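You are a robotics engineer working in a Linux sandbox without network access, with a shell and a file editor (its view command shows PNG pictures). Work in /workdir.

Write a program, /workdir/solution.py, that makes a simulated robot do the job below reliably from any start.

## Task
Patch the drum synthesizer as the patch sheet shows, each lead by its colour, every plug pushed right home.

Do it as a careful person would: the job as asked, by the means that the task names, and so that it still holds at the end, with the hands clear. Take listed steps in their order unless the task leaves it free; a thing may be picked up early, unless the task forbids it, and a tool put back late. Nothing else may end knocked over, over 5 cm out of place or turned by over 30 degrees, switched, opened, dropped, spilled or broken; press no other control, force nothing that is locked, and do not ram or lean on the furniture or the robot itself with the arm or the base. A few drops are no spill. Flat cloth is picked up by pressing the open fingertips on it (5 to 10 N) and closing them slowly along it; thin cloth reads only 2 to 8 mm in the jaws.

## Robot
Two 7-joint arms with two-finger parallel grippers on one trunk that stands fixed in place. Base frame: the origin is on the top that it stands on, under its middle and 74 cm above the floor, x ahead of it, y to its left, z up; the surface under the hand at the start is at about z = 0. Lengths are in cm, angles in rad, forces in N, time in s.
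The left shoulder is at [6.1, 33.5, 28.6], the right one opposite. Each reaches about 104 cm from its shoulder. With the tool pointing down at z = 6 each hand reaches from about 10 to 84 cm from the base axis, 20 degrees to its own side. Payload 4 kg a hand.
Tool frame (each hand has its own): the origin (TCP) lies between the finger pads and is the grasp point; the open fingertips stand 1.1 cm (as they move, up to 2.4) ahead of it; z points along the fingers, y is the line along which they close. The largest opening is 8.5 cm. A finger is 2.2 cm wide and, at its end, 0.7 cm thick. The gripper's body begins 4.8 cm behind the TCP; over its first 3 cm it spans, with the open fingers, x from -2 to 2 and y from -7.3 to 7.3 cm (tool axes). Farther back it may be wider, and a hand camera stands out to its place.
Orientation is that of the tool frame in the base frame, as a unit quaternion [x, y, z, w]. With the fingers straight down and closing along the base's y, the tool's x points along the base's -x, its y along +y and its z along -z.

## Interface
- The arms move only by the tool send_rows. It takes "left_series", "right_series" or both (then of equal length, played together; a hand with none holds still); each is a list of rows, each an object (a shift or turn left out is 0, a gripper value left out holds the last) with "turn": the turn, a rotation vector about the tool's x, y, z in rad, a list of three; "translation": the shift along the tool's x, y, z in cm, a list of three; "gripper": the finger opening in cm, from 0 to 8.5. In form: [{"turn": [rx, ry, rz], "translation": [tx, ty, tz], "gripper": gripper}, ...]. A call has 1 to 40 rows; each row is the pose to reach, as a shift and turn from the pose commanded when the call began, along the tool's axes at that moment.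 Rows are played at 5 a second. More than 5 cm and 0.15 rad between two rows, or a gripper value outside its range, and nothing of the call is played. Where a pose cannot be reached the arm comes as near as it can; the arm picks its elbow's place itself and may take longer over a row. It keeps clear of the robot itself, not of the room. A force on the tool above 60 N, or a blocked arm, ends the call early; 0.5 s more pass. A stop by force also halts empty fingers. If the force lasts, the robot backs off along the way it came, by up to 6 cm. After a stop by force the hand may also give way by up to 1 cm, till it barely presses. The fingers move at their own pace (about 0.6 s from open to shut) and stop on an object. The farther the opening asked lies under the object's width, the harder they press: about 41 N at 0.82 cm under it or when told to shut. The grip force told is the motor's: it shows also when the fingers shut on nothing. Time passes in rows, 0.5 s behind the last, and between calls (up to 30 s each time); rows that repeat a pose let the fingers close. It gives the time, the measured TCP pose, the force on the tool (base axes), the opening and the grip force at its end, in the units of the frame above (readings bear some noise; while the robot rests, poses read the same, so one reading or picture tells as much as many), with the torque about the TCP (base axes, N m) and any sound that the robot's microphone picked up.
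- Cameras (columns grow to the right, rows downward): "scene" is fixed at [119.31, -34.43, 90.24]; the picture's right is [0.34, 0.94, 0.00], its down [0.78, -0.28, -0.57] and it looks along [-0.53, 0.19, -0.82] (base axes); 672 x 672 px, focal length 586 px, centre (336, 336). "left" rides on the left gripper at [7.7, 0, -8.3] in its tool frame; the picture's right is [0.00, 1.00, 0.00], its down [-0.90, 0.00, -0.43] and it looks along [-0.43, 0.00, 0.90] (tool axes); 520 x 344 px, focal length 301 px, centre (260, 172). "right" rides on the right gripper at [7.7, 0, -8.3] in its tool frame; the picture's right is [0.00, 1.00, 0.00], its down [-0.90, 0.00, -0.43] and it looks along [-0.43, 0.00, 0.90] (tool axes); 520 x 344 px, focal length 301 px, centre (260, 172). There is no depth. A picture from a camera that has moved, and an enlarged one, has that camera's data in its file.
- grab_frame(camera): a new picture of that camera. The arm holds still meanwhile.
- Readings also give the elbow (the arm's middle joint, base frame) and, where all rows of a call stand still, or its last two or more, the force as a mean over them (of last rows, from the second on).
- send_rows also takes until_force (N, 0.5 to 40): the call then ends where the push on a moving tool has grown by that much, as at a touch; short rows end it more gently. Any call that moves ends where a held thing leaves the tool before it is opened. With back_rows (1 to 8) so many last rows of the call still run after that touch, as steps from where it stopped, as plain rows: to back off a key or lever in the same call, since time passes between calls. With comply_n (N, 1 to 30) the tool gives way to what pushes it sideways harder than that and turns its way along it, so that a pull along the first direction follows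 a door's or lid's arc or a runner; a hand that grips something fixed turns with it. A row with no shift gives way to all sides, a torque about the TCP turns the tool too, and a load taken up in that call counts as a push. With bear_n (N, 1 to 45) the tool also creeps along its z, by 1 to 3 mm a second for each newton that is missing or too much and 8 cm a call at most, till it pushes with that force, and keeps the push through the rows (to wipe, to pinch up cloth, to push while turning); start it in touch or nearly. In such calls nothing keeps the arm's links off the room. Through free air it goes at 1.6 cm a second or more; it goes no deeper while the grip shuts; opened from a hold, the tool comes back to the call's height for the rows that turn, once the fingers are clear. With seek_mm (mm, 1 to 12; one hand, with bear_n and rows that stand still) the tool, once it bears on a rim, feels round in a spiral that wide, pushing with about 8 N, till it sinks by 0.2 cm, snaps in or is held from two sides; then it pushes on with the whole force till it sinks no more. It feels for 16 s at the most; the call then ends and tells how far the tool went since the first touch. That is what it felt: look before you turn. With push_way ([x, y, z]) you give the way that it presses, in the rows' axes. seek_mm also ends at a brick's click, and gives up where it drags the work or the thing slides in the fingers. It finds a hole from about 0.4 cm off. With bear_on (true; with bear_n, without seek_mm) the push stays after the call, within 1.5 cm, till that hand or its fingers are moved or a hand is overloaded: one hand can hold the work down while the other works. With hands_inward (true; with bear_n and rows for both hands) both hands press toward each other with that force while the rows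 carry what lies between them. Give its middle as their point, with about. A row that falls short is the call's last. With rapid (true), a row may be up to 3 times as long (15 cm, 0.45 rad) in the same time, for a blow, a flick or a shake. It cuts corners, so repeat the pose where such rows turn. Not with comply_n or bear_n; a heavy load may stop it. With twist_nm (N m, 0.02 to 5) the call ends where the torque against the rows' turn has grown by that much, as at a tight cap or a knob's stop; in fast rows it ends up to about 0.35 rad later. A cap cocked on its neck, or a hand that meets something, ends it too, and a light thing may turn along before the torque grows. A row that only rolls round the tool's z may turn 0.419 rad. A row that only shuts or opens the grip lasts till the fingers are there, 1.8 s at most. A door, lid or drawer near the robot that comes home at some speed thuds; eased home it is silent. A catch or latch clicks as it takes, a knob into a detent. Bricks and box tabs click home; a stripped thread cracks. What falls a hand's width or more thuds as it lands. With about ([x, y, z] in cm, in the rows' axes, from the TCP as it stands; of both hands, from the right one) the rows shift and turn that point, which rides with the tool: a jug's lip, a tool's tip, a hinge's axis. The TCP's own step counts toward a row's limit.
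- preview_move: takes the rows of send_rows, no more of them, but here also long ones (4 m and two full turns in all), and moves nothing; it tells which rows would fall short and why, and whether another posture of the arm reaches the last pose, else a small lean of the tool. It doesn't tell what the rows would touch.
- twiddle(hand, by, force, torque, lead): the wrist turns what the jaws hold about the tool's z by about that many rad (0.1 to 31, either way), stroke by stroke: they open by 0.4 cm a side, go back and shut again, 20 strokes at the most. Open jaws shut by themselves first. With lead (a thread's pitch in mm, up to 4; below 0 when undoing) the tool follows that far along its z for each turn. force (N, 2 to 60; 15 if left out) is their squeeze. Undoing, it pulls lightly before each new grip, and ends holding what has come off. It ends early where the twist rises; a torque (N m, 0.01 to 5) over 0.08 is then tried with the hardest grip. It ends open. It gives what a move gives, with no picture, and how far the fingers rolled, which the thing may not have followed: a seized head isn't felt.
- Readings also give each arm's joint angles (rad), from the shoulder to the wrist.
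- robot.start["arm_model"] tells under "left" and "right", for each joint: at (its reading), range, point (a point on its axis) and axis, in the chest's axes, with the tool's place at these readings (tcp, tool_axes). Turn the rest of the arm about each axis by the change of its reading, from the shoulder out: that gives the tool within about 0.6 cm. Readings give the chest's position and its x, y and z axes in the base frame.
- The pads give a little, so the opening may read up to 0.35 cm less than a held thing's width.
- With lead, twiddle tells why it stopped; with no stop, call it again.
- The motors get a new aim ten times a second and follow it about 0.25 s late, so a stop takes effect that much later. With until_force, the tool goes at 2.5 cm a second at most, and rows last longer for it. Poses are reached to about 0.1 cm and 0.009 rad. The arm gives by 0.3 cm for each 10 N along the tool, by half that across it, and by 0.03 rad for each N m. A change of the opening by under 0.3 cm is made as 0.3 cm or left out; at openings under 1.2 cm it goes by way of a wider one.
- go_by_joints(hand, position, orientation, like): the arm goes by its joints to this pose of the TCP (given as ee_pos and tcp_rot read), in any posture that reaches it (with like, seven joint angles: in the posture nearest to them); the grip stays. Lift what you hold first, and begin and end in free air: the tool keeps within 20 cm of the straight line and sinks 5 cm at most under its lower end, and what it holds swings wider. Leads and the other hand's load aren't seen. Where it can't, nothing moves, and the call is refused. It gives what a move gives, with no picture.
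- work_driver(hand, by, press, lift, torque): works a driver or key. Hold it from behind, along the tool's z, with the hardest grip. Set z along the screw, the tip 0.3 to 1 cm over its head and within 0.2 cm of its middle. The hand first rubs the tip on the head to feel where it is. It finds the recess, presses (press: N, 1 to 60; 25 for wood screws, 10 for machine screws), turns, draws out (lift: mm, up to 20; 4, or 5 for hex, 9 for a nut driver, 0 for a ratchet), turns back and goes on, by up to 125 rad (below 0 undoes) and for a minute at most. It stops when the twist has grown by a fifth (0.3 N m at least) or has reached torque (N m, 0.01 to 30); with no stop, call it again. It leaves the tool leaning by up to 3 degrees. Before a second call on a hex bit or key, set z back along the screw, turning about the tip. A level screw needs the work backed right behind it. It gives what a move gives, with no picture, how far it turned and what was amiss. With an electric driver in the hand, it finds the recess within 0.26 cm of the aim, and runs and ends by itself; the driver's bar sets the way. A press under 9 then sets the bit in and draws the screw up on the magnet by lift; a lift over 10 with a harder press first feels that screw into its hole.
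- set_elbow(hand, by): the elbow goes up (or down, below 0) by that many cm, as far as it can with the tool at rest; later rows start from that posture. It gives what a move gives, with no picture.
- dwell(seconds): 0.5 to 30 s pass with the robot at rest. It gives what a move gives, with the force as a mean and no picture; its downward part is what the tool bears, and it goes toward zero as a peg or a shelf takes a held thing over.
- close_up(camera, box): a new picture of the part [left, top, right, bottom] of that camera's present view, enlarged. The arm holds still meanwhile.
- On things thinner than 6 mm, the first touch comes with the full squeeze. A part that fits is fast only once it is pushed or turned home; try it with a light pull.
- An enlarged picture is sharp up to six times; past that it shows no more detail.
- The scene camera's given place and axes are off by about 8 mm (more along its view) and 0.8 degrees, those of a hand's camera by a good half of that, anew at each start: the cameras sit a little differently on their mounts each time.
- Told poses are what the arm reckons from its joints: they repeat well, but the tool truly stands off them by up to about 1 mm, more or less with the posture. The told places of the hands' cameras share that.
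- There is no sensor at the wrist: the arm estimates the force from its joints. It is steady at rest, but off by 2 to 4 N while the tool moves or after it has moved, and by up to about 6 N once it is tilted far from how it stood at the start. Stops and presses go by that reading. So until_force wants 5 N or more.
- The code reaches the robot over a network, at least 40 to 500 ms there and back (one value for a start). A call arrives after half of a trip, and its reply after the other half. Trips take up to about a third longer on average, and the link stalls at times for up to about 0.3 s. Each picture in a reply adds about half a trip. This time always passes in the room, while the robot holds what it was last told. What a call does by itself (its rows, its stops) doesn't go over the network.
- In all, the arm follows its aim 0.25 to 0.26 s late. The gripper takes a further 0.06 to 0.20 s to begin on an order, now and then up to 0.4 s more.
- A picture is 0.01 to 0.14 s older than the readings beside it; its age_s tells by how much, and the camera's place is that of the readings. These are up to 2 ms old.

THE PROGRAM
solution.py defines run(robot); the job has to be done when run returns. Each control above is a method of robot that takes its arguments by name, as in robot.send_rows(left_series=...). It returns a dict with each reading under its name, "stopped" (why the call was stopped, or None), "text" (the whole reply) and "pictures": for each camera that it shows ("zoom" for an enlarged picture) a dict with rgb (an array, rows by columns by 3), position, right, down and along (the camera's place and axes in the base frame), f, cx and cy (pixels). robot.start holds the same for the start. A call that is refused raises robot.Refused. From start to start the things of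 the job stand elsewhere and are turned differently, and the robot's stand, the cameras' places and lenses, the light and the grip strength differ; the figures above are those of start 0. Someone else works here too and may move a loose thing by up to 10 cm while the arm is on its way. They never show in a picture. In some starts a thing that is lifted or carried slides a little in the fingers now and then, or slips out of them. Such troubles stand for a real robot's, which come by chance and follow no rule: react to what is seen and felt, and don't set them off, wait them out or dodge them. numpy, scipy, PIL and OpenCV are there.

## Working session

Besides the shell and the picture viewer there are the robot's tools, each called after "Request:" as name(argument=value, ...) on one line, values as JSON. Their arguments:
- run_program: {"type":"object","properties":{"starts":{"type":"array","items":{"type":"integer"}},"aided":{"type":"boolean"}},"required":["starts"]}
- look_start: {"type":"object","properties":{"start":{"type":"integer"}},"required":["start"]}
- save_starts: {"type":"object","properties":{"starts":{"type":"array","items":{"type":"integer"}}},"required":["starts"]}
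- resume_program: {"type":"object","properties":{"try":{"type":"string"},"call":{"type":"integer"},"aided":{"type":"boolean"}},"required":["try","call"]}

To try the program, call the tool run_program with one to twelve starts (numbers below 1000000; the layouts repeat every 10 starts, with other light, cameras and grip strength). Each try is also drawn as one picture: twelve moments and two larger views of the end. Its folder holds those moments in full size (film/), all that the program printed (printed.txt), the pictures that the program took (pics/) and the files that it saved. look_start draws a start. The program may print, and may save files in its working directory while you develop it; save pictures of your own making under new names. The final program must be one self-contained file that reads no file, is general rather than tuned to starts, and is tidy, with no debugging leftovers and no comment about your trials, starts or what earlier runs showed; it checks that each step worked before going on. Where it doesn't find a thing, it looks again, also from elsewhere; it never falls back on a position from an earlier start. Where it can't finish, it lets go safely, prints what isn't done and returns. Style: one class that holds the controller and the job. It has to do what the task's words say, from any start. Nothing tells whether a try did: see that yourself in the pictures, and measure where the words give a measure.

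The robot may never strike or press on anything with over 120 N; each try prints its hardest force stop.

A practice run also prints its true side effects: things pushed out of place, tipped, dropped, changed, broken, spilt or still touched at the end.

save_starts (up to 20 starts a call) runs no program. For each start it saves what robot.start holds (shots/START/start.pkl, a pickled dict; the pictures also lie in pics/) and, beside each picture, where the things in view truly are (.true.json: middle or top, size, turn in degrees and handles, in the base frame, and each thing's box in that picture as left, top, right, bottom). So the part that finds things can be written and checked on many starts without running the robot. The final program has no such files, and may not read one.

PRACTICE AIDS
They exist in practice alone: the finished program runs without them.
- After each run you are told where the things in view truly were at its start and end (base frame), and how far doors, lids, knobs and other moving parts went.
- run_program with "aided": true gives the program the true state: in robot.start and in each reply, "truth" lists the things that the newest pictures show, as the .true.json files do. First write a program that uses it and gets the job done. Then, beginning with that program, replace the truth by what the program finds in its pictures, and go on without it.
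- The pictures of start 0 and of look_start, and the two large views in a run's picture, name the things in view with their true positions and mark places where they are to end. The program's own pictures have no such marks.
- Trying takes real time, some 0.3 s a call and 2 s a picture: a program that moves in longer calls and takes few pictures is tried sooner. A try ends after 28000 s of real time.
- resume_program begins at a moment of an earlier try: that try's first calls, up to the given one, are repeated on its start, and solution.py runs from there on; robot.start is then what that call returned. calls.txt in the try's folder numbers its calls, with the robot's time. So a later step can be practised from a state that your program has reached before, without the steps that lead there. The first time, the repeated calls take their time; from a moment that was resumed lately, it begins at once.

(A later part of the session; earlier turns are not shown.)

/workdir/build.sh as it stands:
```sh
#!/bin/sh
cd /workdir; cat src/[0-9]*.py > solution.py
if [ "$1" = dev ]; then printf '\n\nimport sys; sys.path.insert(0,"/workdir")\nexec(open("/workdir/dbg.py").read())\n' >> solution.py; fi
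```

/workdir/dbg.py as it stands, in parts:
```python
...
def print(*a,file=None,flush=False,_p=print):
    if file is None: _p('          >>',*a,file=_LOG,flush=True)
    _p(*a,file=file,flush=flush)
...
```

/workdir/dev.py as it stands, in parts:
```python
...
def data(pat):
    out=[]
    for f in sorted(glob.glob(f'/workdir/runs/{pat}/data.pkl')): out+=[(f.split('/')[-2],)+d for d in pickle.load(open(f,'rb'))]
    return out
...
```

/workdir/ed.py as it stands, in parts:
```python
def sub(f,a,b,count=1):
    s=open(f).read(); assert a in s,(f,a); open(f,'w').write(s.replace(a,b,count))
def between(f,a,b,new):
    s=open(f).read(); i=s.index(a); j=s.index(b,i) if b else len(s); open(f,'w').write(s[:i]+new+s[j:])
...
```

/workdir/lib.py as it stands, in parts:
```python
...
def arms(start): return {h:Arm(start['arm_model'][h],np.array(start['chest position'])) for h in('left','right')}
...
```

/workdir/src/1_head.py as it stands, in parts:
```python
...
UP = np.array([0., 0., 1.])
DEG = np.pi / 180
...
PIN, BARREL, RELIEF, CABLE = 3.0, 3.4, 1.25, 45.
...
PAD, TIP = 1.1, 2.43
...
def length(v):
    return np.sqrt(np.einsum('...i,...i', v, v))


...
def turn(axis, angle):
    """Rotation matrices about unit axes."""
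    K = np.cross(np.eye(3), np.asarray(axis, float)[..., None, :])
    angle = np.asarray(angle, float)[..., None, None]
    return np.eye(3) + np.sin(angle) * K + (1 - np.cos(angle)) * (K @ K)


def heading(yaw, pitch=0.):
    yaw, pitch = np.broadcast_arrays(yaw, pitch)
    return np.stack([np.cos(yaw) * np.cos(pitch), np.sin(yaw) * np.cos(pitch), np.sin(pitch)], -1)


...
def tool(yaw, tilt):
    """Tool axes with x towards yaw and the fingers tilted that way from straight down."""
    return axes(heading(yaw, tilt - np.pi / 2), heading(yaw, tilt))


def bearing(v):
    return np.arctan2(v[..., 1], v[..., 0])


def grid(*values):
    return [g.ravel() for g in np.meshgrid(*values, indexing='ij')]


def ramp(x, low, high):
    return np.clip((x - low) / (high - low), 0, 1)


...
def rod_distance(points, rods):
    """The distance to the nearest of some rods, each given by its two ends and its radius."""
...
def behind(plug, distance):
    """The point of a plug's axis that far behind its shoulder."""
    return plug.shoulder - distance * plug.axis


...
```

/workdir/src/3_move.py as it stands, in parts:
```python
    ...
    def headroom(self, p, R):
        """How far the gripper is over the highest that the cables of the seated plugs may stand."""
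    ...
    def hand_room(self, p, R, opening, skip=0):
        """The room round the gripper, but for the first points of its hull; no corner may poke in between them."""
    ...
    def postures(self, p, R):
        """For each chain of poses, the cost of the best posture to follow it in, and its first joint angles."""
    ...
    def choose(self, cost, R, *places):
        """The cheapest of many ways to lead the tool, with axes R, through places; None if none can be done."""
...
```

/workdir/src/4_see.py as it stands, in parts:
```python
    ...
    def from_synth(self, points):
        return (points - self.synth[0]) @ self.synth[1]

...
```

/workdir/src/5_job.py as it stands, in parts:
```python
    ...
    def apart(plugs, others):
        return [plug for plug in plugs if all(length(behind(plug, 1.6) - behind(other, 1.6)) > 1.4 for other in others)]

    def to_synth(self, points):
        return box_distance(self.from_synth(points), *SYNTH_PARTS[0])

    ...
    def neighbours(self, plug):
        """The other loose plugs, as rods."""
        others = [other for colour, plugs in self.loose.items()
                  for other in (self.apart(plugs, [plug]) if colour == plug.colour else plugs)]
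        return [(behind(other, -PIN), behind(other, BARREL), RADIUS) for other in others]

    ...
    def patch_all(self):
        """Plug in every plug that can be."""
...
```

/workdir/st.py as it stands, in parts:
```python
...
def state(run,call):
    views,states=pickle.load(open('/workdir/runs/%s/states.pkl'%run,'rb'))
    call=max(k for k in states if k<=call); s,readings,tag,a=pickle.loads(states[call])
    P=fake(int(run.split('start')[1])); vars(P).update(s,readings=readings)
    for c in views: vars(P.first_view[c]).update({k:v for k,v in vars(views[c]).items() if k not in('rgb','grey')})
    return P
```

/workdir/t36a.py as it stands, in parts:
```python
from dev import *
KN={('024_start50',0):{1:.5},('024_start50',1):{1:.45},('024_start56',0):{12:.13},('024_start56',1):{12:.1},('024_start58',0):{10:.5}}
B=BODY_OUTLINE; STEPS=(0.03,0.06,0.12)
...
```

```bash
cd /workdir && cat src/3_move.py; cat dbg.py; cat dbg_opts.py; cat t37.py
```

```text
    # ------------------------------------------------------------------ controller

    def pose(self, hand=None):
        hand = hand or self.hand
        return (np.array(self.readings[hand + '_ee_pos'], float),
                Rotation.from_quat(self.readings[hand + '_tcp_rot']).as_matrix())

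    def angles(self, hand=None):
        return np.array(self.readings[(hand or self.hand) + '_joint angles'], float)

    def opening(self):
        return self.readings[self.hand + '_gripper_width']

    def command(self, control, aim, **arguments):
        """Make a call that moves the working hand; tell whether it was stopped."""
        self.readings = control(**arguments)
        stopped = bool(self.readings['stopped'])
        self.aim[self.hand] = self.pose() if stopped or 'bear_n' in arguments else aim
        heard = str(self.readings.get('heard'))
        self.snapped |= 'snap' in heard
        self.tugged |= 'pop' in heard
        if self.held and self.opening() < 0.1 and not self.snapped:
            self.held = None
            raise Setback('the plug slipped out of the fingers')
        return stopped

    def rows(self, poses, opening=None, **options):
        p, R = self.aim[self.hand]
        grip = {} if opening is None else {'gripper': float(opening)}
        series = [{'translation': ((at - p) @ R).tolist(),
                   'turn': Rotation.from_matrix(R.T @ turned).as_rotvec().tolist(), **grip} for at, turned in poses]
        return self.command(self.robot.send_rows, poses[-1], **{self.hand + '_series': series}, **options)

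    def grip(self, opening):
        self.rows([self.aim[self.hand]], opening)

    def slide(self, p, R=None, step=2.5, **options):
        """Go straight to a pose; tell whether something stopped the hand."""
        start, turned = self.aim[self.hand]
        spin = np.zeros(3) if R is None else Rotation.from_matrix(turned.T @ R).as_rotvec()
        count = int(max(length(p - start) / step, length(spin) / 0.1)) + 1
        poses = [(start + t * (p - start), turned @ turn(unit(spin), t * length(spin)))
                 for t in np.arange(1, count + 1) / count]
        return any(self.rows(poses[k:k + 40], **options) for k in range(0, count, 40))

    def move(self, p, R=None, **options):
        """Go straight to a pose through free air."""
        if self.slide(p, R, **options):
            raise Setback('the hand met something')
        if length(self.pose()[0] - p) > 1:
            self.leap(self.angles(), self.pose())
            raise Setback('the arm fell short')

    def rise(self, by, **options):
        self.move(self.aim[self.hand][0] + by * UP, **options)

    def leap(self, q, pose=None, halvings=2):
        """Go by the joints; tell whether something stopped the arm."""
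        p, R = pose or self.forward(q)[:2]
        try:
            return self.command(self.robot.go_by_joints, (p, R), hand=self.hand, position=p.tolist(),
                                orientation=Rotation.from_matrix(R).as_quat().tolist(), like=q.tolist())
        except self.robot.Refused:
            if not halvings:
                raise Setback('the arm has no way there') from None
            return self.leap((self.angles() + q) / 2, None, halvings - 1) or self.leap(q, pose, halvings - 1)

    def jump(self, q, pose=None):
        """Go by the joints in pieces: short ones among the cables, turning back if one of them pulls."""
        p, R, _ = self.forward(np.linspace(self.angles(), q, 12))
        among = bool(self.seated) and self.headroom(p, R).min() < -4
        sweep = length(np.diff(p[:, None] + HOOKS @ R.swapaxes(1, 2), axis=0)).sum(0).max()
        count = int(max(abs(q - self.angles())[:6].max() / 1.1, among * sweep / 14)) + 1
        nodes = np.linspace(self.angles(), q, count + 1)
        for k in range(1, count + 1):
            stopped = self.leap(nodes[k], pose if k == count else None)
            if stopped or ((among or self.held) and length(np.array(self.readings[self.hand + '_wrist_force'])) > 12):
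                self.leap(nodes[k - 1])
                raise Setback('the arm met something')

    def climb(self, least=0.):
        """Rise out of the cables; if one hangs on the hand, tip the hand till it slides off."""
        start, turned = self.aim[self.hand]
        for spin in DODGES:
            by = max(-self.headroom(*self.aim[self.hand]) if self.seated else 0, least)
            if by < 1.5 or not self.slide(self.aim[self.hand][0] + by * UP, until_force=8):
                return
            R = turned @ turn(unit(spin), length(spin))
            low = np.array([*start[:2], max(self.pose()[0][2] - 5, start[2])])
            self.slide(low, turned, until_force=12)
            self.slide(low + 14 * (R - turned)[:, 2] * [1, 1, 0], R, until_force=12)
        raise Setback('a cable holds the hand')

    # ------------------------------------------------------------------ kinematics

    def read_arm(self, hand):
        """The joints and the tool of an arm with all its angles at zero."""
        model, chest = self.robot.start['arm_model'][hand], np.array(self.robot.start['chest position'])
        R, t, points, ways = np.eye(3), np.zeros(3), [], []
        for axis, point, angle in zip(unit(model['axis']), np.array(model['point']), model['at']):
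            points.append(R @ point + t + chest)
            ways.append(R @ axis)
            back = turn(axis, -angle)
            R, t = R @ back, t + R @ (point - back @ point)
        tcp, turned = R @ model['tcp'] + t + chest, R @ np.transpose(model['tool_axes'])
        return SimpleNamespace(points=points, ways=ways, tcp=tcp, axes=axes(turned[:, 2], turned[:, 0]),
                               range=np.transpose(model['range']), shoulder=np.array([*points[0][:2], points[1][2]]),
                               links=np.diff([points[1][2], points[3][2], points[5][2], tcp[2]]))

    def forward(self, q, hand=None):
        """The tool's position and axes at these joint angles, and the places of the joints."""
        arm = self.arms[hand or self.hand]
        R, t, joints = np.eye(3), np.zeros(q.shape[:-1] + (3,)), []
        for point, way, angle in zip(arm.points, arm.ways, np.moveaxis(q, -1, 0)):
            joints.append(R @ point + t)
            R = R @ turn(way, angle)
            t = joints[-1] - R @ point
        return R @ arm.tcp + t, R @ arm.axes, np.stack(joints, -2)

    def inverse(self, p, R, swing, flip):
        """Joint angles for a pose with the elbow swung from upright, as if the links had no offsets."""
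        def euler(M, sign):
            return np.stack([np.arctan2(sign * M[..., 1, 2], sign * M[..., 0, 2]),
                             sign * np.arccos(np.clip(M[..., 2, 2], -1, 1)),
                             np.arctan2(sign * M[..., 2, 1], -sign * M[..., 2, 0])], -1)

        arm = self.arms[self.hand]
        upper, fore, hand = arm.links
        reach = p - hand * R[..., 2] - arm.shoulder
        far, way = np.clip(length(reach), upper - fore + 0.01, upper + fore - 0.01), unit(reach)
        bend = np.arccos((far ** 2 - upper ** 2 - fore ** 2) / (2 * upper * fore))
        rise = np.arccos((far ** 2 + upper ** 2 - fore ** 2) / (2 * far * upper))[..., None]
        side = unit(np.cross(UP, way))
        out = np.cos(swing)[..., None] * np.cross(way, side) + np.sin(swing)[..., None] * side
        frame = axes(np.cos(rise) * way + np.sin(rise) * out, way)
        one, other = euler(frame, 1), euler(frame, -1)
        shoulder = np.where(abs(one).sum(-1, keepdims=True) < abs(other).sum(-1, keepdims=True), one, other)
        wrist = euler((frame @ turn([0, 1, 0], bend)).swapaxes(-1, -2) @ R @ arm.axes.T, flip)
        bend = np.broadcast_to(bend[..., None], wrist.shape)[..., :1]
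        return np.concatenate([shoulder, bend, wrist], -1) * np.sign(np.sum(arm.ways, 1))

    # ------------------------------------------------------------------ room and ways

    def links(self, hand):
        """An arm as it stands now, as rods."""
        p, _, joints = self.forward(self.angles(hand), hand)
        corners = joints[1] * [1, 1, 0], joints[1], joints[3], joints[5], p
        return [(a, b, 6) for a, b in zip(corners, corners[1:])]

    def room(self, points):
        """How far points are from the synthesizer, the seated plugs, the sheet and the rest of the robot."""
        at = self.from_synth(points)
        rods = [(a, b, radius + 2) for a, b, radius in self.links(self.other_hand())[1:]]
        rods += [(0 * UP, 100 * UP, 6), *((arm.shoulder * [1, 1, 0], arm.shoulder, 6) for arm in self.arms.values())]
        gap = np.min([rod_distance(points, rods), self.sheet_distance(points), box_distance(at, *SYNTH_PARTS[0])], 0)
        near = box_distance(at, *SYNTH_PARTS[0]) < 9
        plugs = [(JACKS[jack], JACKS[jack] + BARREL * UP, RADIUS) for jack in self.seated]
        plugs += [(JACKS[jack], JACKS[jack] + (BARREL + RELIEF) * UP, 0.35) for jack in self.seated]
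        gap[near] = np.min([gap[near], rod_distance(at[near], plugs),
                            *(box_distance(at[near], *part) for part in SYNTH_PARTS[1:])], 0)
        return gap

    def headroom(self, p, R):
        """How far the gripper is over the highest that the cables of the seated plugs may stand."""
        points = self.from_synth(p[..., None, :] + HOOKS @ R.swapaxes(-1, -2))
        top = np.full(points.shape[:-1], 3.)
        for colour, jacks in self.patch.items():
            seated = list(self.seated.intersection(jacks))
            if seated and not (self.held and self.held.colour == colour):
                off = length(points[..., :2] - JACKS[seated, :2].mean(0))
                top = np.maximum(top, 11 + 7 * len(seated) - 0.04 * off ** 2)
        return (points[..., 2] - top).min(-1) - (3 if self.held else 0)

    def other_hand(self):
        return HANDS[self.hand == HANDS[0]]

    @staticmethod
    def hull(p, R, opening):
        """Balls that outline the gripper at these poses: their middles and their radii."""
        points = np.array([(x * wide, side * thick, z) for z, wide, thick in SECTIONS
                           for side in (-1, 1) for x in (-1, 0, 1)])
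        spread = np.sign(points[:, 1]) * np.interp(points[:, 2], (-8.4, -2), (0.1, 0.5))
        points = points + np.asarray(opening)[..., None, None] * spread[:, None] * [0, 1, 0]
        points = np.concatenate([points, np.broadcast_to(BALLS[:, :3], points.shape[:-2] + (len(BALLS), 3))], -2)
        return p[..., None, :] + points @ R.swapaxes(-1, -2), np.r_[np.zeros(len(spread)), BALLS[:, 3]]

    def hand_room(self, p, R, opening, skip=0):
        """The room round the gripper, but for the first points of its hull; no corner may poke in between them."""
        points, radii = self.hull(p, R, opening)
        spikes = self.on_synth(np.vstack([CORNERS, JACKS[list(self.seated)] + (BARREL + RELIEF) * UP]))
        x, y, z = np.moveaxis((spikes - p[:, None]) @ R, -1, 0)
        along, wide, thick = np.array(SECTIONS[::-1]).T
        spread = np.interp(z, (-8.4, -2), (0.1, 0.5)) * np.reshape(opening, (-1, 1))
        poke = np.max([abs(x) - np.interp(z, along, wide), abs(y) - np.interp(z, along, thick) - spread, z - TIP], 0)
        return np.minimum((self.room(points[:, skip:]) - radii[skip:]).min(1), poke.min(1) - 0.2)

    def arm_room(self, joints):
        """The room round the links. They also stay well over the table and in front of the shoulders."""
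        t = np.array([0, 0.25, 0.5, 0.75, 1])[:, None]
        elbow, wrist = joints[..., 3:4, :], joints[..., 5:6, :]
        points = np.concatenate([elbow + t * (wrist - elbow), elbow + 0.35 * (joints[..., 1:2, :] - elbow)], -2)
        back = max(self.from_synth(arm.shoulder)[1] for arm in self.arms.values()) + 15
        return np.min([self.room(points), points[..., 2] - 5, back - self.from_synth(points)[..., 1],
                       points[..., 0] + 18], 0).min(-1) - 5

    def postures(self, p, R):
        """For each chain of poses, the cost of the best posture to follow it in, and its first joint angles."""
        swing, flip = grid(np.arange(-90, 91, 15) * DEG, (1, -1))
        p, R, aim, (low, high) = p[:, None], R[:, None], p[:, None], self.arms[self.hand].range
        for _ in range(3):
            q = self.inverse(aim, R, swing[:, None], flip[:, None])
            reached, _, joints = self.forward(q)
            aim = aim + p - reached
        margin, gap = np.minimum(q - low, high - q).min((2, 3)), self.arm_room(joints).min(2)
        good = (length(reached - p).max(2) < 0.4) & (margin > 0.08) & (gap > 1) & (q[..., 3].min(2) > 0.3)
        good &= abs(np.diff(q, axis=2)).max((2, 3), initial=0) < 1.3
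        way = abs(q[:, :, 0] - self.angles())
        cost = (0.4 * swing ** 2 + 1.5 * ramp(margin, 0.4, 0.08) ** 2 + ramp(gap, 5, 1) + 0.3 * (flip < 0)
                + 0.15 * way.max(-1) + 0.05 * way.sum(-1))
        cost = np.where(good, cost, np.inf)
        return cost.min(1), q[np.arange(len(q)), cost.argmin(1), 0]

    def choose(self, cost, R, *places):
        """The cheapest of many ways to lead the tool, with axes R, through places; None if none can be done."""
        chains, order, best = np.stack(places, 1), np.argsort(cost), None
        order = order[np.isfinite(cost[order])]
        for k in range(0, len(order), 40):
            batch = order[k:k + 40]
            if best and best.cost < cost[batch[0]] + 0.3:
                break
            extra, q = self.postures(chains[batch], R[batch, None])
            i = (cost[batch] + extra).argmin()
            if cost[batch[i]] + extra[i] < (best.cost if best else np.inf):
                best = SimpleNamespace(cost=cost[batch[i]] + extra[i], index=batch[i], q=q[i], R=R[batch[i]],
                                       places=chains[batch[i]])
        return best

    def route(self, goal):
        """Postures that lead to the goal clear of everything; a held lead is not strained or led off the table."""
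        def margins(q):
            p, R, joints = self.forward(q)
            points, radii = self.hull(p, R, self.opening())
            if self.held:
                points[..., 1, :] = p + R @ behind(self.held, -PIN)
            points, radii = points[..., few, :], radii[few]
            hard = np.minimum(self.room(points), points[..., 2] - MAT) - radii
            slack = 65 - p[..., 2]
            if self.held:
                slack = 26 - p[..., 2] if self.anchor is None else CABLE - 10 - length(p - self.anchor)
                slack = np.minimum(slack, 2 * (self.inland(p) - 4))
            return np.stack([np.minimum(hard.min(-1), self.arm_room(joints)), self.headroom(p, R), slack], -1)

        def shortfall(vias):
            nodes = np.clip(vias.reshape(len(vias), -1, 7), low + 0.1, high - 0.1)
            nodes = np.concatenate([np.tile(start, (len(nodes), 1, 1)), nodes, np.tile(goal, (len(nodes), 1, 1))], 1)
            legs = np.diff(nodes, axis=1)
            path = nodes[:, :-1, None] + np.linspace(0, 1, 15)[1:, None] * legs[:, :, None]
            return np.maximum(wanted - margins(path), 0).max((1, 2)), abs(legs).max(2).sum(1), nodes[0, 1:]

        def score(vias):
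            short, way, _ = shortfall(vias)
            return -short @ [2, 0.3, 0.5] - way

        start, (low, high) = self.angles(), self.arms[self.hand].range
        few = np.r_[0, 1, 2, 3, 5, 30, 32, 33, 35, 48, 50, 51, 53, -len(BALLS):0]
        wanted = np.minimum([4, 0, 0], margins(np.array([start, goal])).min(0) - 0.3)
        short, _, nodes = shortfall(np.zeros((1, 0)))
        for count in (1, 2):
            if np.all(short[0] < [1, 2, 3]):
                break
            vias = np.linspace(start, goal, count + 2)[1:-1].ravel()
            spread = np.tile(0.3 + 0.2 * abs(goal - start), count)
            short, _, nodes = shortfall(maximise(score, vias, spread, self.rng, 6 * count, 100)[0][None])
        if short[0, 0] > np.clip(wanted[0], 0.3, 2.5) or short[0, 2] > 10:
            raise Setback('there is no clear way')
        return nodes

    def travel(self, plan):
        """Go to the first pose of a plan."""
        if not plan:
            raise Setback('it is out of reach')
        if not self.held:
            self.climb()
        nodes = self.route(plan.q) if self.sheet else [plan.q]
        for node in nodes[:-1]:
            self.jump(node)
        self.jump(plan.q, (plan.places[0], plan.R))

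    def rest(self, swing=0.):
        """Fold the working arm up, out of the way and out of the scene camera's view."""
        q = np.array([swing, *REST, np.copysign(np.pi / 2, self.angles()[6])])
        if abs(q - self.angles()).max() > 0.2:
            p, R, _ = self.forward(q)
            self.travel(SimpleNamespace(q=q, R=R, places=[p]))

# development tail: logs to log.txt in the run folder, compares with truth when aided
import pickle as _pk, traceback as _tb, time as _time
np.set_printoptions(precision=2, suppress=True, linewidth=200)
_LOG=open('log.txt','w'); _DATA=[]; _N=[0]
def _log(P,*a): print('%4d %5.0f'%(_N[0],P.readings.get('time_s',0)),*a,file=_LOG,flush=True)
def print(*a,file=None,flush=False,_p=print):
    if file is None: _p('          >>',*a,file=_LOG,flush=True)
    _p(*a,file=file,flush=flush)
def _true(P,colour,near,axis):
    T=[t for t in P.readings.get('truth') or [] if t['name']==colour+' jack plug']
    if not T: return None
    t=min(T,key=lambda t:length(np.array(t['centre'])-(near-0.8*axis)))
    a=max([heading((t['yaw']+s)*DEG,(t['tilt']-90)*DEG) for s in(-90,90)],key=lambda a:a@axis)
    return make_plug(colour,np.array(t['centre'])+0.8*a,a)
def _desc(P,p): return '%s@%.0f,%.0f s%.2f'%(P.from_synth(p.shoulder).round(1),(bearing(p.axis)-P.yaw(P.synth))/DEG%360,np.arcsin(p.axis[2])/DEG,p.score)
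def _slim(v): return dict(camera=v.camera,rgb=(v.rgb*255).round().astype(np.uint8),at=v.at,axes=v.axes,f=v.f,centre=v.centre)
def _wrap(name,after=None,before=None):
    f=getattr(Patcher,name)
    def g(P,*a,**k):
        if before: before(P,*a,**k)
        r=f(P,*a,**k)
        if after: after(P,r,*a,**k)
        return r
    setattr(Patcher,name,g)
def _ztrue(P,jack=None):
    at=P.pose()[0]+P.pose()[1]@P.held.shoulder if jack is None else P.on_synth(JACKS[jack])
    T=[t for t in P.readings.get('truth') or [] if 'plug' in t['name'] and length((t['centre']-at)[:2])<1.5]
    return 'z%.1f'%(T[0]['centre'][2]-7.5) if T else 'z?'
_STATES={}
def _save(P,*a,tag=''):
    _STATES[_N[0]]=_pk.dumps(({k:v for k,v in vars(P).items() if k not in('robot','first_view','readings')},{k:v for k,v in P.readings.items() if k!='pictures'},tag,a))
    _pk.dump(({c:SimpleNamespace(**{**vars(v),'rgb':np.zeros(v.rgb.shape,bool),'grey':None}) for c,v in P.first_view.items()},_STATES),open('states.pkl','wb'))
for _n in('patch_plug','plug_in','inspect'): _wrap(_n,before=lambda P,*a,_n=_n:_save(P,*a,tag=_n))
def _insp(P,S):
    V=sum(S,[]); _log(P,'GAPS',{j:round(float(g),2) for j,g in P.gaps(S).items() if abs(g)>0.07} if S else None)
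    Z={j:_ztrue(P,j) for j in P.seated}; _log(P,'INSPECT',len(V),{j:z for j,z in Z.items() if z!='z0.0'})
    _DATA.append(('inspect',set(P.seated),P.patch,Z,[_slim(v) for v in V],(P.synth,P.mat,P.sheet)))
_wrap('inspect',_insp)
def _cmd(P,r,control,aim,**k):
    if r or P.readings.get('heard') or 'bear_n' in k:
        _log(P,'   bear%d'%k['bear_n'] if 'bear_n' in k else '   stop' if r else '   heard',str(P.readings['stopped'])[-150:][:110] if 'until_force' not in k else 'touch %s'%k['until_force'],P.readings.get('heard') or '','tip %.2f'%P.tip_height() if P.held else '',_ztrue(P) if 'bear_n' in k else '',P.from_synth(P.pose()[0]).round(1) if P.synth else '','w%.2f'%P.opening())
_wrap('command',_cmd)
_V=[None]
_wrap('fit_plug',before=lambda P,views,p:_V.__setitem__(0,views))
def _exam(P,p,guess):
    views=_V[0] or []; _V[0]=None
    t=_true(P,guess.colour,(p or guess).shoulder,(p or guess).axis)
    _DATA.append(('lying',guess,p,t,[_slim(v) for v in views],(P.synth,P.mat,P.sheet)))
    if not p: return _log(P,'examine: none; guess',_desc(P,guess),'' if not t else 'true '+_desc(P,t))
    _log(P,'examine',_desc(P,p),'off %.1f'%length(p.shoulder-guess.shoulder),'cable %d'%len(p.cable),'' if not t else 'ERR %.2f'%length(behind(p,.8)-behind(t,.8)))
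_wrap('examine',_exam)
def _fl(P,r,*a):
    p,plan=r; f=plan.R[:,0]; _log(P,'grasp %s cost %.1f tilt %.0f skew %.0f roll %.0f open %.1f'%(P.hand,plan.cost,np.arcsin(f[2])/DEG,((bearing(f)-bearing(p.axis))/DEG+180)%360-180,np.arcsin(plan.R[2,1])/DEG,getattr(plan,'opening',0)),'at %.0f'%(P.grip_place(plan.held) if plan.held else 99),'q',plan.q.round(1))
_wrap('find_loose',_fl)
_PIC=[None]
_wrap('picture',lambda P,v,*a:_PIC.__setitem__(0,v))
def _held(P,h,exp,*a):
    view=_PIC[0]
    p,R=P.pose(); t=_true(P,h.colour,p+R@h.shoulder,R@h.axis); tt=None
    if t:
        b=P.slant(h)+np.arange(-40,40,0.25)*DEG; A=np.column_stack([np.sin(b),0*b,np.cos(b)]); a=A[(abs(np.arccos(-A@R[2])-np.arccos(-t.axis[2]))+0.02*abs(b-P.slant(h))).argmin()]
        tt=make_plug(t.colour,(t.shoulder-0.8*t.axis-p)@R+0.8*a,a)
    d=lambda h:'b%.0f s%.2f B%s'%(P.slant(h)/DEG,P.grip_place(h),behind(h,P.grip_place(h))[[0,2]])
    _log(P,'  held',d(h),'y%.2f sc%.2f w%.2f'%(h.shoulder[1],h.score,P.opening()),'| exp',d(exp),'' if not t else '| true %s TIPERR %s'%(d(tt),behind(h,-PIN)-behind(tt,-PIN)))
    _DATA.append(('held',exp,h,tt,_slim(view),(p,R)))
_wrap('fit_held',_held)
_wrap('adjust',lambda P,r,s:_log(P,'adjust %.3f'%r,[len(x[1]) for x in s],P.synth[0],'%.2f'%(P.yaw(P.synth)/DEG),{c:np.r_[e[:3],e[3:]/DEG] for c,e in P.mount_error.items() if e.any()}))
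_FREE={}
_wrap('spot',lambda P,r,v,c:_FREE.__setitem__(c,r))
_S=[None]
_wrap('track',lambda P,r,**k:_S[0] is not P.synth and _log(P,'TRACK moved',P.synth[0]-_S[0][0],'%.1f'%((P.yaw(P.synth)-P.yaw(_S[0]))/DEG)),lambda P,**k:_S.__setitem__(0,P.synth))
_wrap('upright',lambda P,r,j,h:_log(P,'insert',j,r and 'yaw %.0f cost %.1f'%((bearing(r.R[:,0])-P.yaw(P.synth))/DEG%360,r.cost)))
def _leap(P,r,*a):
    F=length(np.array(P.readings[P.hand+'_wrist_force']))
    if F>9: _log(P,'   FORCE %.0f after leap'%F,P.from_synth(P.pose()[0]).round(0) if P.synth else '')
_wrap('leap',_leap)
_wrap('route',lambda P,r,g:len(r)>1 and _log(P,'   route vias',len(r)-1))
def _pp(P,c):
    _pk.dump(_DATA,open('data.pkl','wb'))
    if len(P.seated)>=_LIMIT or P.readings['time_s']>_TMAX: raise KeyboardInterrupt
    _log(P,'=====',c,len(P.seated),'free' if _FREE.get(c) else '',*[_desc(P,p) for p in P.loose[c]])
_wrap('patch_plug',before=_pp)
_wrap('close_on_cable',lambda P,r,pl:_log(P,'nipped w%.2f'%P.opening()))
_wrap('find_proud',lambda P,r:_log(P,'PROUD',P.proud))
_wrap('take_stock',lambda P,r:_log(P,'STOCK',len(P.seated)))
_wrap('let_go',before=lambda P:_log(P,'letgo',P.from_synth(P.pose()[0]).round(0),'%.0f'%((bearing(P.pose()[1][:,0])-P.yaw(P.synth))/DEG%360)))
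for _n in('lay_down','stand_up','rest','reseat','wipe','hoist','sweep','push_neck'): _wrap(_n,before=lambda P,*a,_n=_n:_log(P,_n))
_LIMIT,_TMAX,_FINAL,_RESUME=99,2500,True,None
exec(open('/workdir/dbg_opts.py').read())
class _Count:
    def __init__(s,r): s._r=r
    def __getattr__(s,n):
        f=getattr(s._r,n)
        if n in('start','Refused'): return f
        def g(**k): _N[0]+=1; return f(**k)
        return g
def _resume(robot):
    views,states=_pk.load(open('/workdir/runs/%s/states.pkl'%_RESUME[0],'rb')); state,readings,tag,a=_pk.loads(states[_RESUME[1]])
    P=Patcher.__new__(Patcher); vars(P).update(state,robot=_Count(robot),first_view=views,readings=robot.start if 'time_s' in robot.start and 'left_ee_pos' in robot.start else readings)
    _N[0]=_RESUME[1]; _then(P,*a); return P
def run(robot):
    P=None
    try:
        if _RESUME: P=_resume(robot)
        else: P=Patcher(_Count(robot)); P.run()
    except KeyboardInterrupt: pass
    except Exception: _LOG.write(_tb.format_exc()); print('CRASH')
    if P: _log(P,'END',len(P.seated),'cpu %.0f'%_time.process_time())
    _pk.dump(_DATA,open('data.pkl','wb'))
_LIMIT,_TMAX,_FINAL,_RESUME=99,2600,False,None
from st import *
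for s in range(50,60):
    r='024_start%d'%s; L=[d for d in data(r) if d[1]=='lying' and d[3] is not None]; seen=[]
    calls=[int(l.split()[0]) for l in open(f'runs/{r}/log.txt') if ' examine [' in l]
    for d,c in zip(L,calls):
        P=state(r,c); P.synth,P.mat,P.sheet=d[6]; p=d[3]; P.setbacks[p.colour]=0
        if P.to_synth(behind(p,1.7))>4.5 or not P.apart([p],seen): continue
        seen.append(p); g,n,w=P.grasp(p),P.nip(p),P.shove(p)
        f=lambda x:'%.1f'%x.cost if x else '-'
        print(s,c,p.colour,P.from_synth(p.shoulder).round(0),'%.0f'%((bearing(p.axis)-P.yaw(P.synth))/DEG%360),'g',f(g),'n',f(n),'w',f(w),'' if not w else 'inset %.1f yaw %.0f tilt %.0f'%(length((w.places[1]+TIP*w.R[:,2]-behind(p,1.7))),(bearing(w.R[:,0])-P.yaw(P.synth))/DEG%360,np.arcsin(w.R[2,0])/DEG))
```

```bash
cd /workdir && cat st.py && cat > t38.py <<'E'
from st import *
for s,cc in ((52,61),(51,None),(55,None),(56,None),(58,None)):
    r='024_start%d'%s; L=[d for d in data(r) if d[1]=='lying' and d[3] is not None]; seen=[]
    calls=[int(l.split()[0]) for l in open(f'runs/{r}/log.txt') if ' examine [' in l]
    for d,c in zip(L,calls):
        P=state(r,c); P.synth,P.mat,P.sheet=d[6]; plug=p=d[3]; P.setbacks[p.colour]=0
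        if P.to_synth(behind(p,1.7))>4.5 or not P.apart([p],seen): continue
        seen.append(p)
        middle = behind(plug, BARREL / 2)
        x, y, z = P.from_synth(middle)
        out = np.sign(x) * P.synth[1][:, 0]
        yaw, tilt, inset = grid(bearing(out) + np.arange(0, 360, 15) * DEG, np.arange(-30, 31, 10) * DEG, np.arange(0, 2.5, 0.3))
        R = tool(yaw, tilt)
        pp = middle - inset[:, None] * out - TIP * R[:, :, 2]
        room=P.hand_room(pp,R,0.)
        ok=np.flatnonzero(room>0.25)
        ch=np.stack([pp + np.maximum(-P.headroom(pp, R), 6)[:, None] * UP, pp, pp + 8 * out],1)
        ex=P.postures(ch[ok],R[ok,None])[0] if len(ok) else np.array([])
        print(s,c,p.colour,P.from_synth(middle).round(1),'%.0f'%((bearing(p.axis)-P.yaw(P.synth))/DEG%360),'far %.0f'%length(middle-P.arms[P.hand].shoulder),'room ok',len(ok),'max inset',inset[ok].max() if len(ok) else None,'reach ok',np.isfinite(ex).sum(), 'seated',sorted(P.seated))
E
timeout 500 python3 t38.py
```

```text
from dev import *
def state(run,call):
    views,states=pickle.load(open('/workdir/runs/%s/states.pkl'%run,'rb'))
    call=max(k for k in states if k<=call); s,readings,tag,a=pickle.loads(states[call])
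    P=fake(int(run.split('start')[1])); vars(P).update(s,readings=readings)
    for c in views: vars(P.first_view[c]).update({k:v for k,v in vars(views[c]).items() if k not in('rgb','grey')})
    return P
52 66 red [-20.8   1.1  -5.9] 251 far 72 room ok 283 max inset 2.1 reach ok 31 seated [0]
52 605 orange [-19.8   0.2  -2.7] 194 far 73 room ok 382 max inset 1.2 reach ok 52 seated [0, 1, 2, 3, 4, 5, 10, 11, 12, 15]
52 651 red [-20.   -2.1  -6. ] 238 far 76 room ok 152 max inset 1.5 reach ok 0 seated [0, 1, 2, 3, 4, 5, 10, 11, 12, 14, 15]
51 27 red [-21.4   7.1  -6.1] 270 far 83 room ok 412 max inset 2.4 reach ok 0 seated []
51 395 white [ 0.7 13.5 -4.9] 194 far 64 room ok 324 max inset 2.4 reach ok 232 seated [0, 3, 4, 13, 14]
51 533 yellow [ 19.9 -10.6  -4.6] 279 far 45 room ok 716 max inset 2.4 reach ok 458 seated [0, 3, 4, 11, 12, 13, 14]
55 238 blue [14.5 -4.9  1.3] 1 far 60 room ok 50 max inset 2.4 reach ok 16 seated [0, 5, 10, 13, 15]
55 368 yellow [ 19.7 -10.5  -4.8] 283 far 67 room ok 661 max inset 2.4 reach ok 370 seated [0, 1, 5, 10, 12, 13, 15]
55 416 yellow [-6.4  3.6  1.3] 28 far 59 room ok 1408 max inset 2.4 reach ok 1179 seated [0, 1, 5, 10, 12, 13, 15]
55 447 yellow [-13.1   6.6   0.7] 303 far 71 room ok 914 max inset 2.4 reach ok 362 seated [0, 5, 10, 12, 13, 15]
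55 560 white [-18.    3.9  -5.9] 254 far 78 room ok 0 max inset None reach ok 0 seated [0, 1, 5, 10, 12, 13, 15]
55 630 orange [-17.   -9.8  -5.9] 277 far 86 room ok 222 max inset 2.4 reach ok 0 seated [0, 1, 5, 10, 12, 13, 15]
55 642 orange [3.  1.5 2.2] 194 far 62 room ok 1488 max inset 2.4 reach ok 1001 seated [0, 1, 5, 10, 12, 13, 15]
55 719 orange [-20.   -1.8  -5.4] 265 far 83 room ok 200 max inset 1.5 reach ok 0 seated [0, 1, 4, 5, 10, 12, 13, 15]
55 795 yellow [-11.6   5.6   0.6] 280 far 70 room ok 538 max inset 2.4 reach ok 232 seated [0, 1, 4, 5, 10, 12, 13, 15]
56 66 red [-20.4  -2.4  -5.8] 254 far 74 room ok 212 max inset 1.7999999999999998 reach ok 4 seated [0]
56 376 yellow [ 19.5 -10.5  -4.9] 278 far 66 room ok 671 max inset 2.4 reach ok 405 seated [0, 3, 4, 11, 12, 13, 14]
58 67 red [-20.1  -0.6  -5.9] 257 far 73 room ok 168 max inset 1.5 reach ok 10 seated [0]
58 548 orange [ 2.5 -0.7  0.8] 294 far 61 room ok 668 max inset 2.4 reach ok 581 seated [0, 1, 2, 4, 5, 10, 12, 13, 15]
```

```bash
cd /workdir && python3 - <<'E'
from ed import *
between(J,"        yaw, tilt, inset = grid(bearing(out)","        if plan:\n            plan.held = None","""        yaw, tilt, roll, inset = grid(bearing(out) + np.arange(0, 360, 30) * DEG, np.arange(-30, 31, 15) * DEG,
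                                      np.arange(-45, 46, 15) * DEG, (0.6, 1.2, 1.7, 2.2))
        R = turn(heading(yaw), roll) @ tool(yaw, tilt)
        p = middle - inset[:, None] * out - TIP * R[:, :, 2]
        cost = 5.5 - inset + R[:, 2, 2] + 1.5 * ramp(rod_distance(middle + 6 * out, self.neighbours(plug)), 4, 1)
        cost[self.hand_room(p, R, 0.) < 0.25] = np.inf
        plan = self.choose(cost, R, p + np.maximum(-self.headroom(p, R), 6)[:, None] * UP, p, p + 7 * out)
""")
E
cat ed.py; sed -n '/def shove/,/def way_to_take/p' src/5_job.py; ./build.sh dev; timeout 500 python3 t37.py
```

```text
def sub(f,a,b,count=1):
    s=open(f).read(); assert a in s,(f,a); open(f,'w').write(s.replace(a,b,count))
def between(f,a,b,new):
    s=open(f).read(); i=s.index(a); j=s.index(b,i) if b else len(s); open(f,'w').write(s[:i]+new+s[j:])
H,I,M,V,J=['/workdir/src/'+n for n in('1_head.py','2_init.py','3_move.py','4_see.py','5_job.py')]
D='/workdir/dbg.py'
    def shove(self, plug):
        """Plan to wipe a plug away from the end of the synthesizer that it lies by, with the shut fingers."""
        middle = behind(plug, BARREL / 2)
        x, _, z = self.from_synth(middle)
        if abs(x) < END - 1 or z > -2 or self.to_synth(middle) > 4.5:
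            return None
        out = np.sign(x) * self.synth[1][:, 0]
        yaw, tilt, roll, inset = grid(bearing(out) + np.arange(0, 360, 30) * DEG, np.arange(-30, 31, 15) * DEG,
                                      np.arange(-45, 46, 15) * DEG, (0.6, 1.2, 1.7, 2.2))
        R = turn(heading(yaw), roll) @ tool(yaw, tilt)
        p = middle - inset[:, None] * out - TIP * R[:, :, 2]
        cost = 5.5 - inset + R[:, 2, 2] + 1.5 * ramp(rod_distance(middle + 6 * out, self.neighbours(plug)), 4, 1)
        cost[self.hand_room(p, R, 0.) < 0.25] = np.inf
        plan = self.choose(cost, R, p + np.maximum(-self.headroom(p, R), 6)[:, None] * UP, p, p + 7 * out)
        if plan:
            plan.held = None
        return plan

    def way_to_take(self, plug):
50 68 yellow [ 20. -12.  -5.] 278 g 2.3 n - w 2.5 inset 2.2 yaw 330 tilt -15
50 498 orange [-21.  12.  -6.] 103 g - n 7.7 w 2.9 inset 2.2 yaw 254 tilt 26
51 27 red [-21.   5.  -6.] 270 g - n 3.1 w - 
51 395 white [-1. 13. -5.] 194 g - n 1.9 w - 
51 533 yellow [ 20. -12.  -5.] 279 g 2.4 n 2.5 w 2.5 inset 2.2 yaw 274 tilt -14
52 66 red [-21.  -0.  -6.] 251 g - n - w 3.4 inset 2.2 yaw 4 tilt 14
52 605 orange [-21.  -0.  -4.] 194 g 1.5 n 1.6 w 3.9 inset 1.2 yaw 180 tilt 0
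52 651 red [-21.  -4.  -6.] 238 g - n - w 4.3 inset 0.6 yaw 0 tilt 0
53 334 yellow [ 20. -12.  -5.] 280 g 3.0 n - w 2.5 inset 2.2 yaw 330 tilt -15
53 561 blue [-10.   5.   1.] 92 g 1.2 n 1.3 w - 
54 169 orange [ 7. 14. -5.] 173 g - n 4.4 w - 
54 504 yellow [ 20. -12.  -5.] 284 g 3.1 n - w 2.6 inset 2.2 yaw 90 tilt 0
55 238 blue [16. -5.  1.] 1 g - n 0.8 w - 
55 368 yellow [ 20. -12.  -5.] 283 g 3.0 n - w 2.6 inset 2.2 yaw 120 tilt 0
55 416 yellow [-5.  4.  2.] 28 g - n 3.6 w - 
55 447 yellow [-12.   5.   1.] 303 g - n - w - 
55 560 white [-18.   2.  -6.] 254 g - n 3.1 w - 
55 630 orange [-17. -11.  -6.] 277 g - n - w - 
55 642 orange [1. 1. 2.] 194 g 0.9 n 1.5 w - 
55 719 orange [-20.  -3.  -6.] 265 g - n - w - 
55 795 yellow [-11.   4.   1.] 280 g 2.4 n 0.9 w - 
56 66 red [-21.  -4.  -6.] 254 g - n 5.6 w 3.4 inset 1.7 yaw 188 tilt -13
56 376 yellow [ 20. -12.  -5.] 278 g 2.6 n - w 2.5 inset 2.2 yaw 330 tilt -15
57 67 red [-22.   1.  -6.] 245 g 1.7 n - w 3.3 inset 2.2 yaw 210 tilt 0
57 340 yellow [ 20. -12.  -5.] 278 g 2.3 n - w 2.5 inset 2.2 yaw 330 tilt -15
58 67 red [-20.  -2.  -6.] 257 g - n - w 3.7 inset 1.2 yaw 338 tilt 29
58 548 orange [ 3. -2.  1.] 294 g 1.5 n 1.6 w - 
59 65 yellow [ 21. -12.  -5.] 281 g 1.5 n - w 2.5 inset 2.2 yaw 270 tilt 0
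```

```bash
cd /workdir && python3 - <<'E'
from ed import *
sub(J,"cost = 5.5 - inset + R[:, 2, 2]","cost = 6.5 - inset + R[:, 2, 2]")
import pickle
for r in ('024_start52','024_start53','024_start58'):
    v,s=pickle.load(open(f'runs/{r}/states.pkl','rb'))
    print(r,[(k,)+pickle.loads(x)[2:] for k,x in s.items() if pickle.loads(x)[2]=='patch_plug'][:40])
E
sed -n 55,66p runs/024_start52/calls.txt | cut -c1-150; grep -n -m12 -A0 '=====' runs/024_start52/log.txt | head -4; ls runs | tail -3
```

```text
024_start52 [(23, 'patch_plug', ('red',)), (61, 'patch_plug', ('red',)), (71, 'patch_plug', ('red',)), (95, 'patch_plug', ('red',)), (131, 'patch_plug', ('yellow',)), (174, 'patch_plug', ('yellow',)), (218, 'patch_plug', ('green',)), (260, 'patch_plug', ('green',)), (304, 'patch_plug', ('blue',)), (348, 'patch_plug', ('blue',)), (410, 'patch_plug', ('white',)), (476, 'patch_plug', ('white',)), (518, 'patch_plug', ('orange',)), (581, 'patch_plug', ('orange',)), (646, 'patch_plug', ('red',)), (661, 'patch_plug', ('red',)), (670, 'patch_plug', ('red',)), (684, 'patch_plug', ('red',)), (693, 'patch_plug', ('red',)), (707, 'patch_plug', ('red',))]
024_start53 [(23, 'patch_plug', ('red',)), (62, 'patch_plug', ('red',)), (105, 'patch_plug', ('orange',)), (149, 'patch_plug', ('orange',)), (193, 'patch_plug', ('white',)), (238, 'patch_plug', ('white',)), (284, 'patch_plug', ('yellow',)), (329, 'patch_plug', ('yellow',)), (378, 'patch_plug', ('green',)), (419, 'patch_plug', ('green',)), (462, 'patch_plug', ('blue',)), (506, 'patch_plug', ('blue',)), (555, 'patch_plug', ('blue',)), (579, 'patch_plug', ('blue',)), (595, 'patch_plug', ('blue',)), (617, 'patch_plug', ('blue',)), (634, 'patch_plug', ('blue',)), (649, 'patch_plug', ('blue',)), (658, 'patch_plug', ('blue',)), (672, 'patch_plug',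 ('blue',))]
024_start58 [(23, 'patch_plug', ('red',)), (62, 'patch_plug', ('red',)), (72, 'patch_plug', ('red',)), (95, 'patch_plug', ('red',)), (157, 'patch_plug', ('yellow',)), (197, 'patch_plug', ('yellow',)), (242, 'patch_plug', ('orange',)), (294, 'patch_plug', ('green',)), (334, 'patch_plug', ('green',)), (378, 'patch_plug', ('blue',)), (443, 'patch_plug', ('blue',)), (500, 'patch_plug', ('orange',)), (544, 'patch_plug', ('orange',)), (583, 'patch_plug', ('orange',)), (637, 'patch_plug', ('white',)), (678, 'patch_plug', ('white',))]
55 84.1 s send_rows
56 86.0 s send_rows
57 87.0 s send_rows
58 94.2 s send_rows
59 94.2 s grab_frame
60 94.3 s grab_frame
61 94.5 s close_up
62 97.6 s go_by_joints
63 99.3 s go_by_joints
64 99.4 s close_up
65 101.2 s send_rows
66 101.2 s close_up
7:  23    33 ===== red 0 free [-22.6   6.2  -6. ]@271,0 s0.98 [-26.8   6.1  -6. ]@273,0 s0.98
--
21:  61    94 ===== red 1  [-21.6  -0.3  -6. ]@248,0 s0.97
--
024_start57
024_start58
024_start59
```

```bash
cd /workdir && cat > dbg_opts.py <<'E'
import os
_ST=int(os.getcwd().split('start')[1].split('_')[0])
_LIMIT,_TMAX,_FINAL={52:2,58:2,53:99}[_ST],2600,False
_RESUME='024_start%d'%_ST,{52:61,58:62,53:555}[_ST]
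def _then(P,colour):
    P.setbacks[colour]={52:0,58:2,53:2}[_ST]
    P.patch_all()
E
./build.sh dev
```

```text
(no output)
```

Request:
resume_program(try="024_start52", call=61)

```text
start 52: the program ran to its end; ended at 219 s after 71 calls; force stops 0; side effects: none; picture: runs/025_start52/film.png
truly, at the start (base frame, cm): red jack lead middle [60.2, -52.7, 0.3]; red jack plug middle [72.2, -43.6, 0.7], turned 135.0 degrees; red jack plug middle [69.2, -40.7, 0.7], turned 135.0 degrees; blue jack lead middle [26.4, 9.5, 1.4]; blue jack plug middle [38.7, 18.1, 1.8], turned 133.0 degrees; blue jack plug middle [35.8, 21.2, 1.8], turned 133.0 degrees; yellow jack lead middle [40.1, -5.2, 1.4]; yellow jack plug middle [52.4, 3.5, 1.8], turned 133.0 degrees; yellow jack plug middle [49.5, 6.6, 1.8], turned 133.0 degrees; white jack lead middle [78.6, -49.4, 0.3]; white jack plug middle [83.0, -35.0, 0.7], turned 171.0 degrees; white jack plug middle [78.8, -34.4, 0.7], turned 171.0 degrees; orange jack lead middle [60.9, -61.6, 0.3]; orange jack plug middle [73.9, -54.1, 0.7], turned 128.0 degrees; orange jack plug middle [71.3, -50.7, 0.7], turned 128.0 degrees; green jack lead middle [33.3, 2.2, 1.4]
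truly, at the end (base frame, cm): red jack lead middle [64.5, -26.2, 11.2]; red jack plug middle [65.7, -31.6, 7.5], turned -165.0 degrees; red jack plug middle [57.4, -13.3, 7.5], turned -75.0 degrees; blue jack lead middle [26.4, 9.5, 1.4]; blue jack plug middle [38.7, 18.1, 1.8], turned 133.0 degrees; blue jack plug middle [35.8, 21.2, 1.8], turned 133.0 degrees; yellow jack lead middle [40.1, -5.1, 1.4]; yellow jack plug middle [52.4, 3.5, 1.8], turned 133.0 degrees; yellow jack plug middle [49.5, 6.6, 1.8], turned 133.0 degrees; white jack lead middle [78.6, -49.4, 0.3]; white jack plug middle [83.0, -35.0, 0.7], turned 171.0 degrees; white jack plug middle [78.8, -34.4, 0.7], turned 171.0 degrees; orange jack lead middle [60.9, -61.6, 0.3]; orange jack plug middle [73.9, -54.1, 0.7], turned 128.0 degrees; orange jack plug middle [71.3, -50.7, 0.7], turned 128.0 degrees; green jack lead middle [33.3, 2.2, 1.4]
The red lead: the plug has to be taken anew.
```

Request:
resume_program(try="024_start58", call=62)

```text
start 58: the program ran to its end; ended at 295 s after 109 calls; force stops 0; side effects: none; picture: runs/026_start58/film.png
truly, at the start (base frame, cm): red jack lead middle [60.2, -45.6, 0.3]; red jack plug middle [72.2, -36.6, 0.7], turned 135.0 degrees; red jack plug middle [69.2, -33.6, 0.7], turned 135.0 degrees; blue jack lead middle [25.0, 13.7, 1.4]; blue jack plug middle [37.0, 22.7, 1.8], turned 135.0 degrees; blue jack plug middle [34.0, 25.7, 1.8], turned 135.0 degrees; yellow jack lead middle [39.1, -0.5, 1.4]; yellow jack plug middle [51.1, 8.5, 1.8], turned 135.0 degrees; yellow jack plug middle [48.2, 11.5, 1.8], turned 135.0 degrees; white jack lead middle [79.6, -49.3, 0.3]; white jack plug middle [89.3, -37.9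, 0.7], turned 147.0 degrees; white jack plug middle [85.8, -35.6, 0.7], turned 147.0 degrees; orange jack lead middle [58.5, -58.7, 0.3]; orange jack plug middle [70.1, -49.2, 0.7], turned 137.0 degrees; orange jack plug middle [67.0, -46.3, 0.7], turned 137.0 degrees; green jack lead middle [32.1, 6.6, 1.4]
truly, at the end (base frame, cm): red jack lead middle [65.1, -39.9, 0.9]; red jack plug middle [75.1, -34.6, 0.7], turned -165.0 degrees; red jack plug middle [73.8, -27.6, 0.8], turned 122.0 degrees; blue jack lead middle [25.0, 13.7, 1.4]; blue jack plug middle [37.0, 22.7, 1.8], turned 135.0 degrees; blue jack plug middle [34.0, 25.7, 1.8], turned 135.0 degrees; yellow jack lead middle [39.1, -0.5, 1.4]; yellow jack plug middle [51.1, 8.6, 1.8], turned 135.0 degrees; yellow jack plug middle [48.2, 11.5, 1.8], turned 135.0 degrees; white jack lead middle [79.6, -49.3, 0.3]; white jack plug middle [89.3, -37.9, 0.7], turned 147.0 degrees; white jack plug middle [85.8, -35.6, 0.7], turned 147.0 degrees; orange jack lead middle [58.5, -58.7, 0.3]; orange jack plug middle [70.1, -49.2, 0.7], turned 137.0 degrees; orange jack plug middle [67.0, -46.3, 0.7], turned 137.0 degrees; green jack lead middle [44.6, -8.4, 10.5]
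The red lead: the lead cannot be lifted clear.
```

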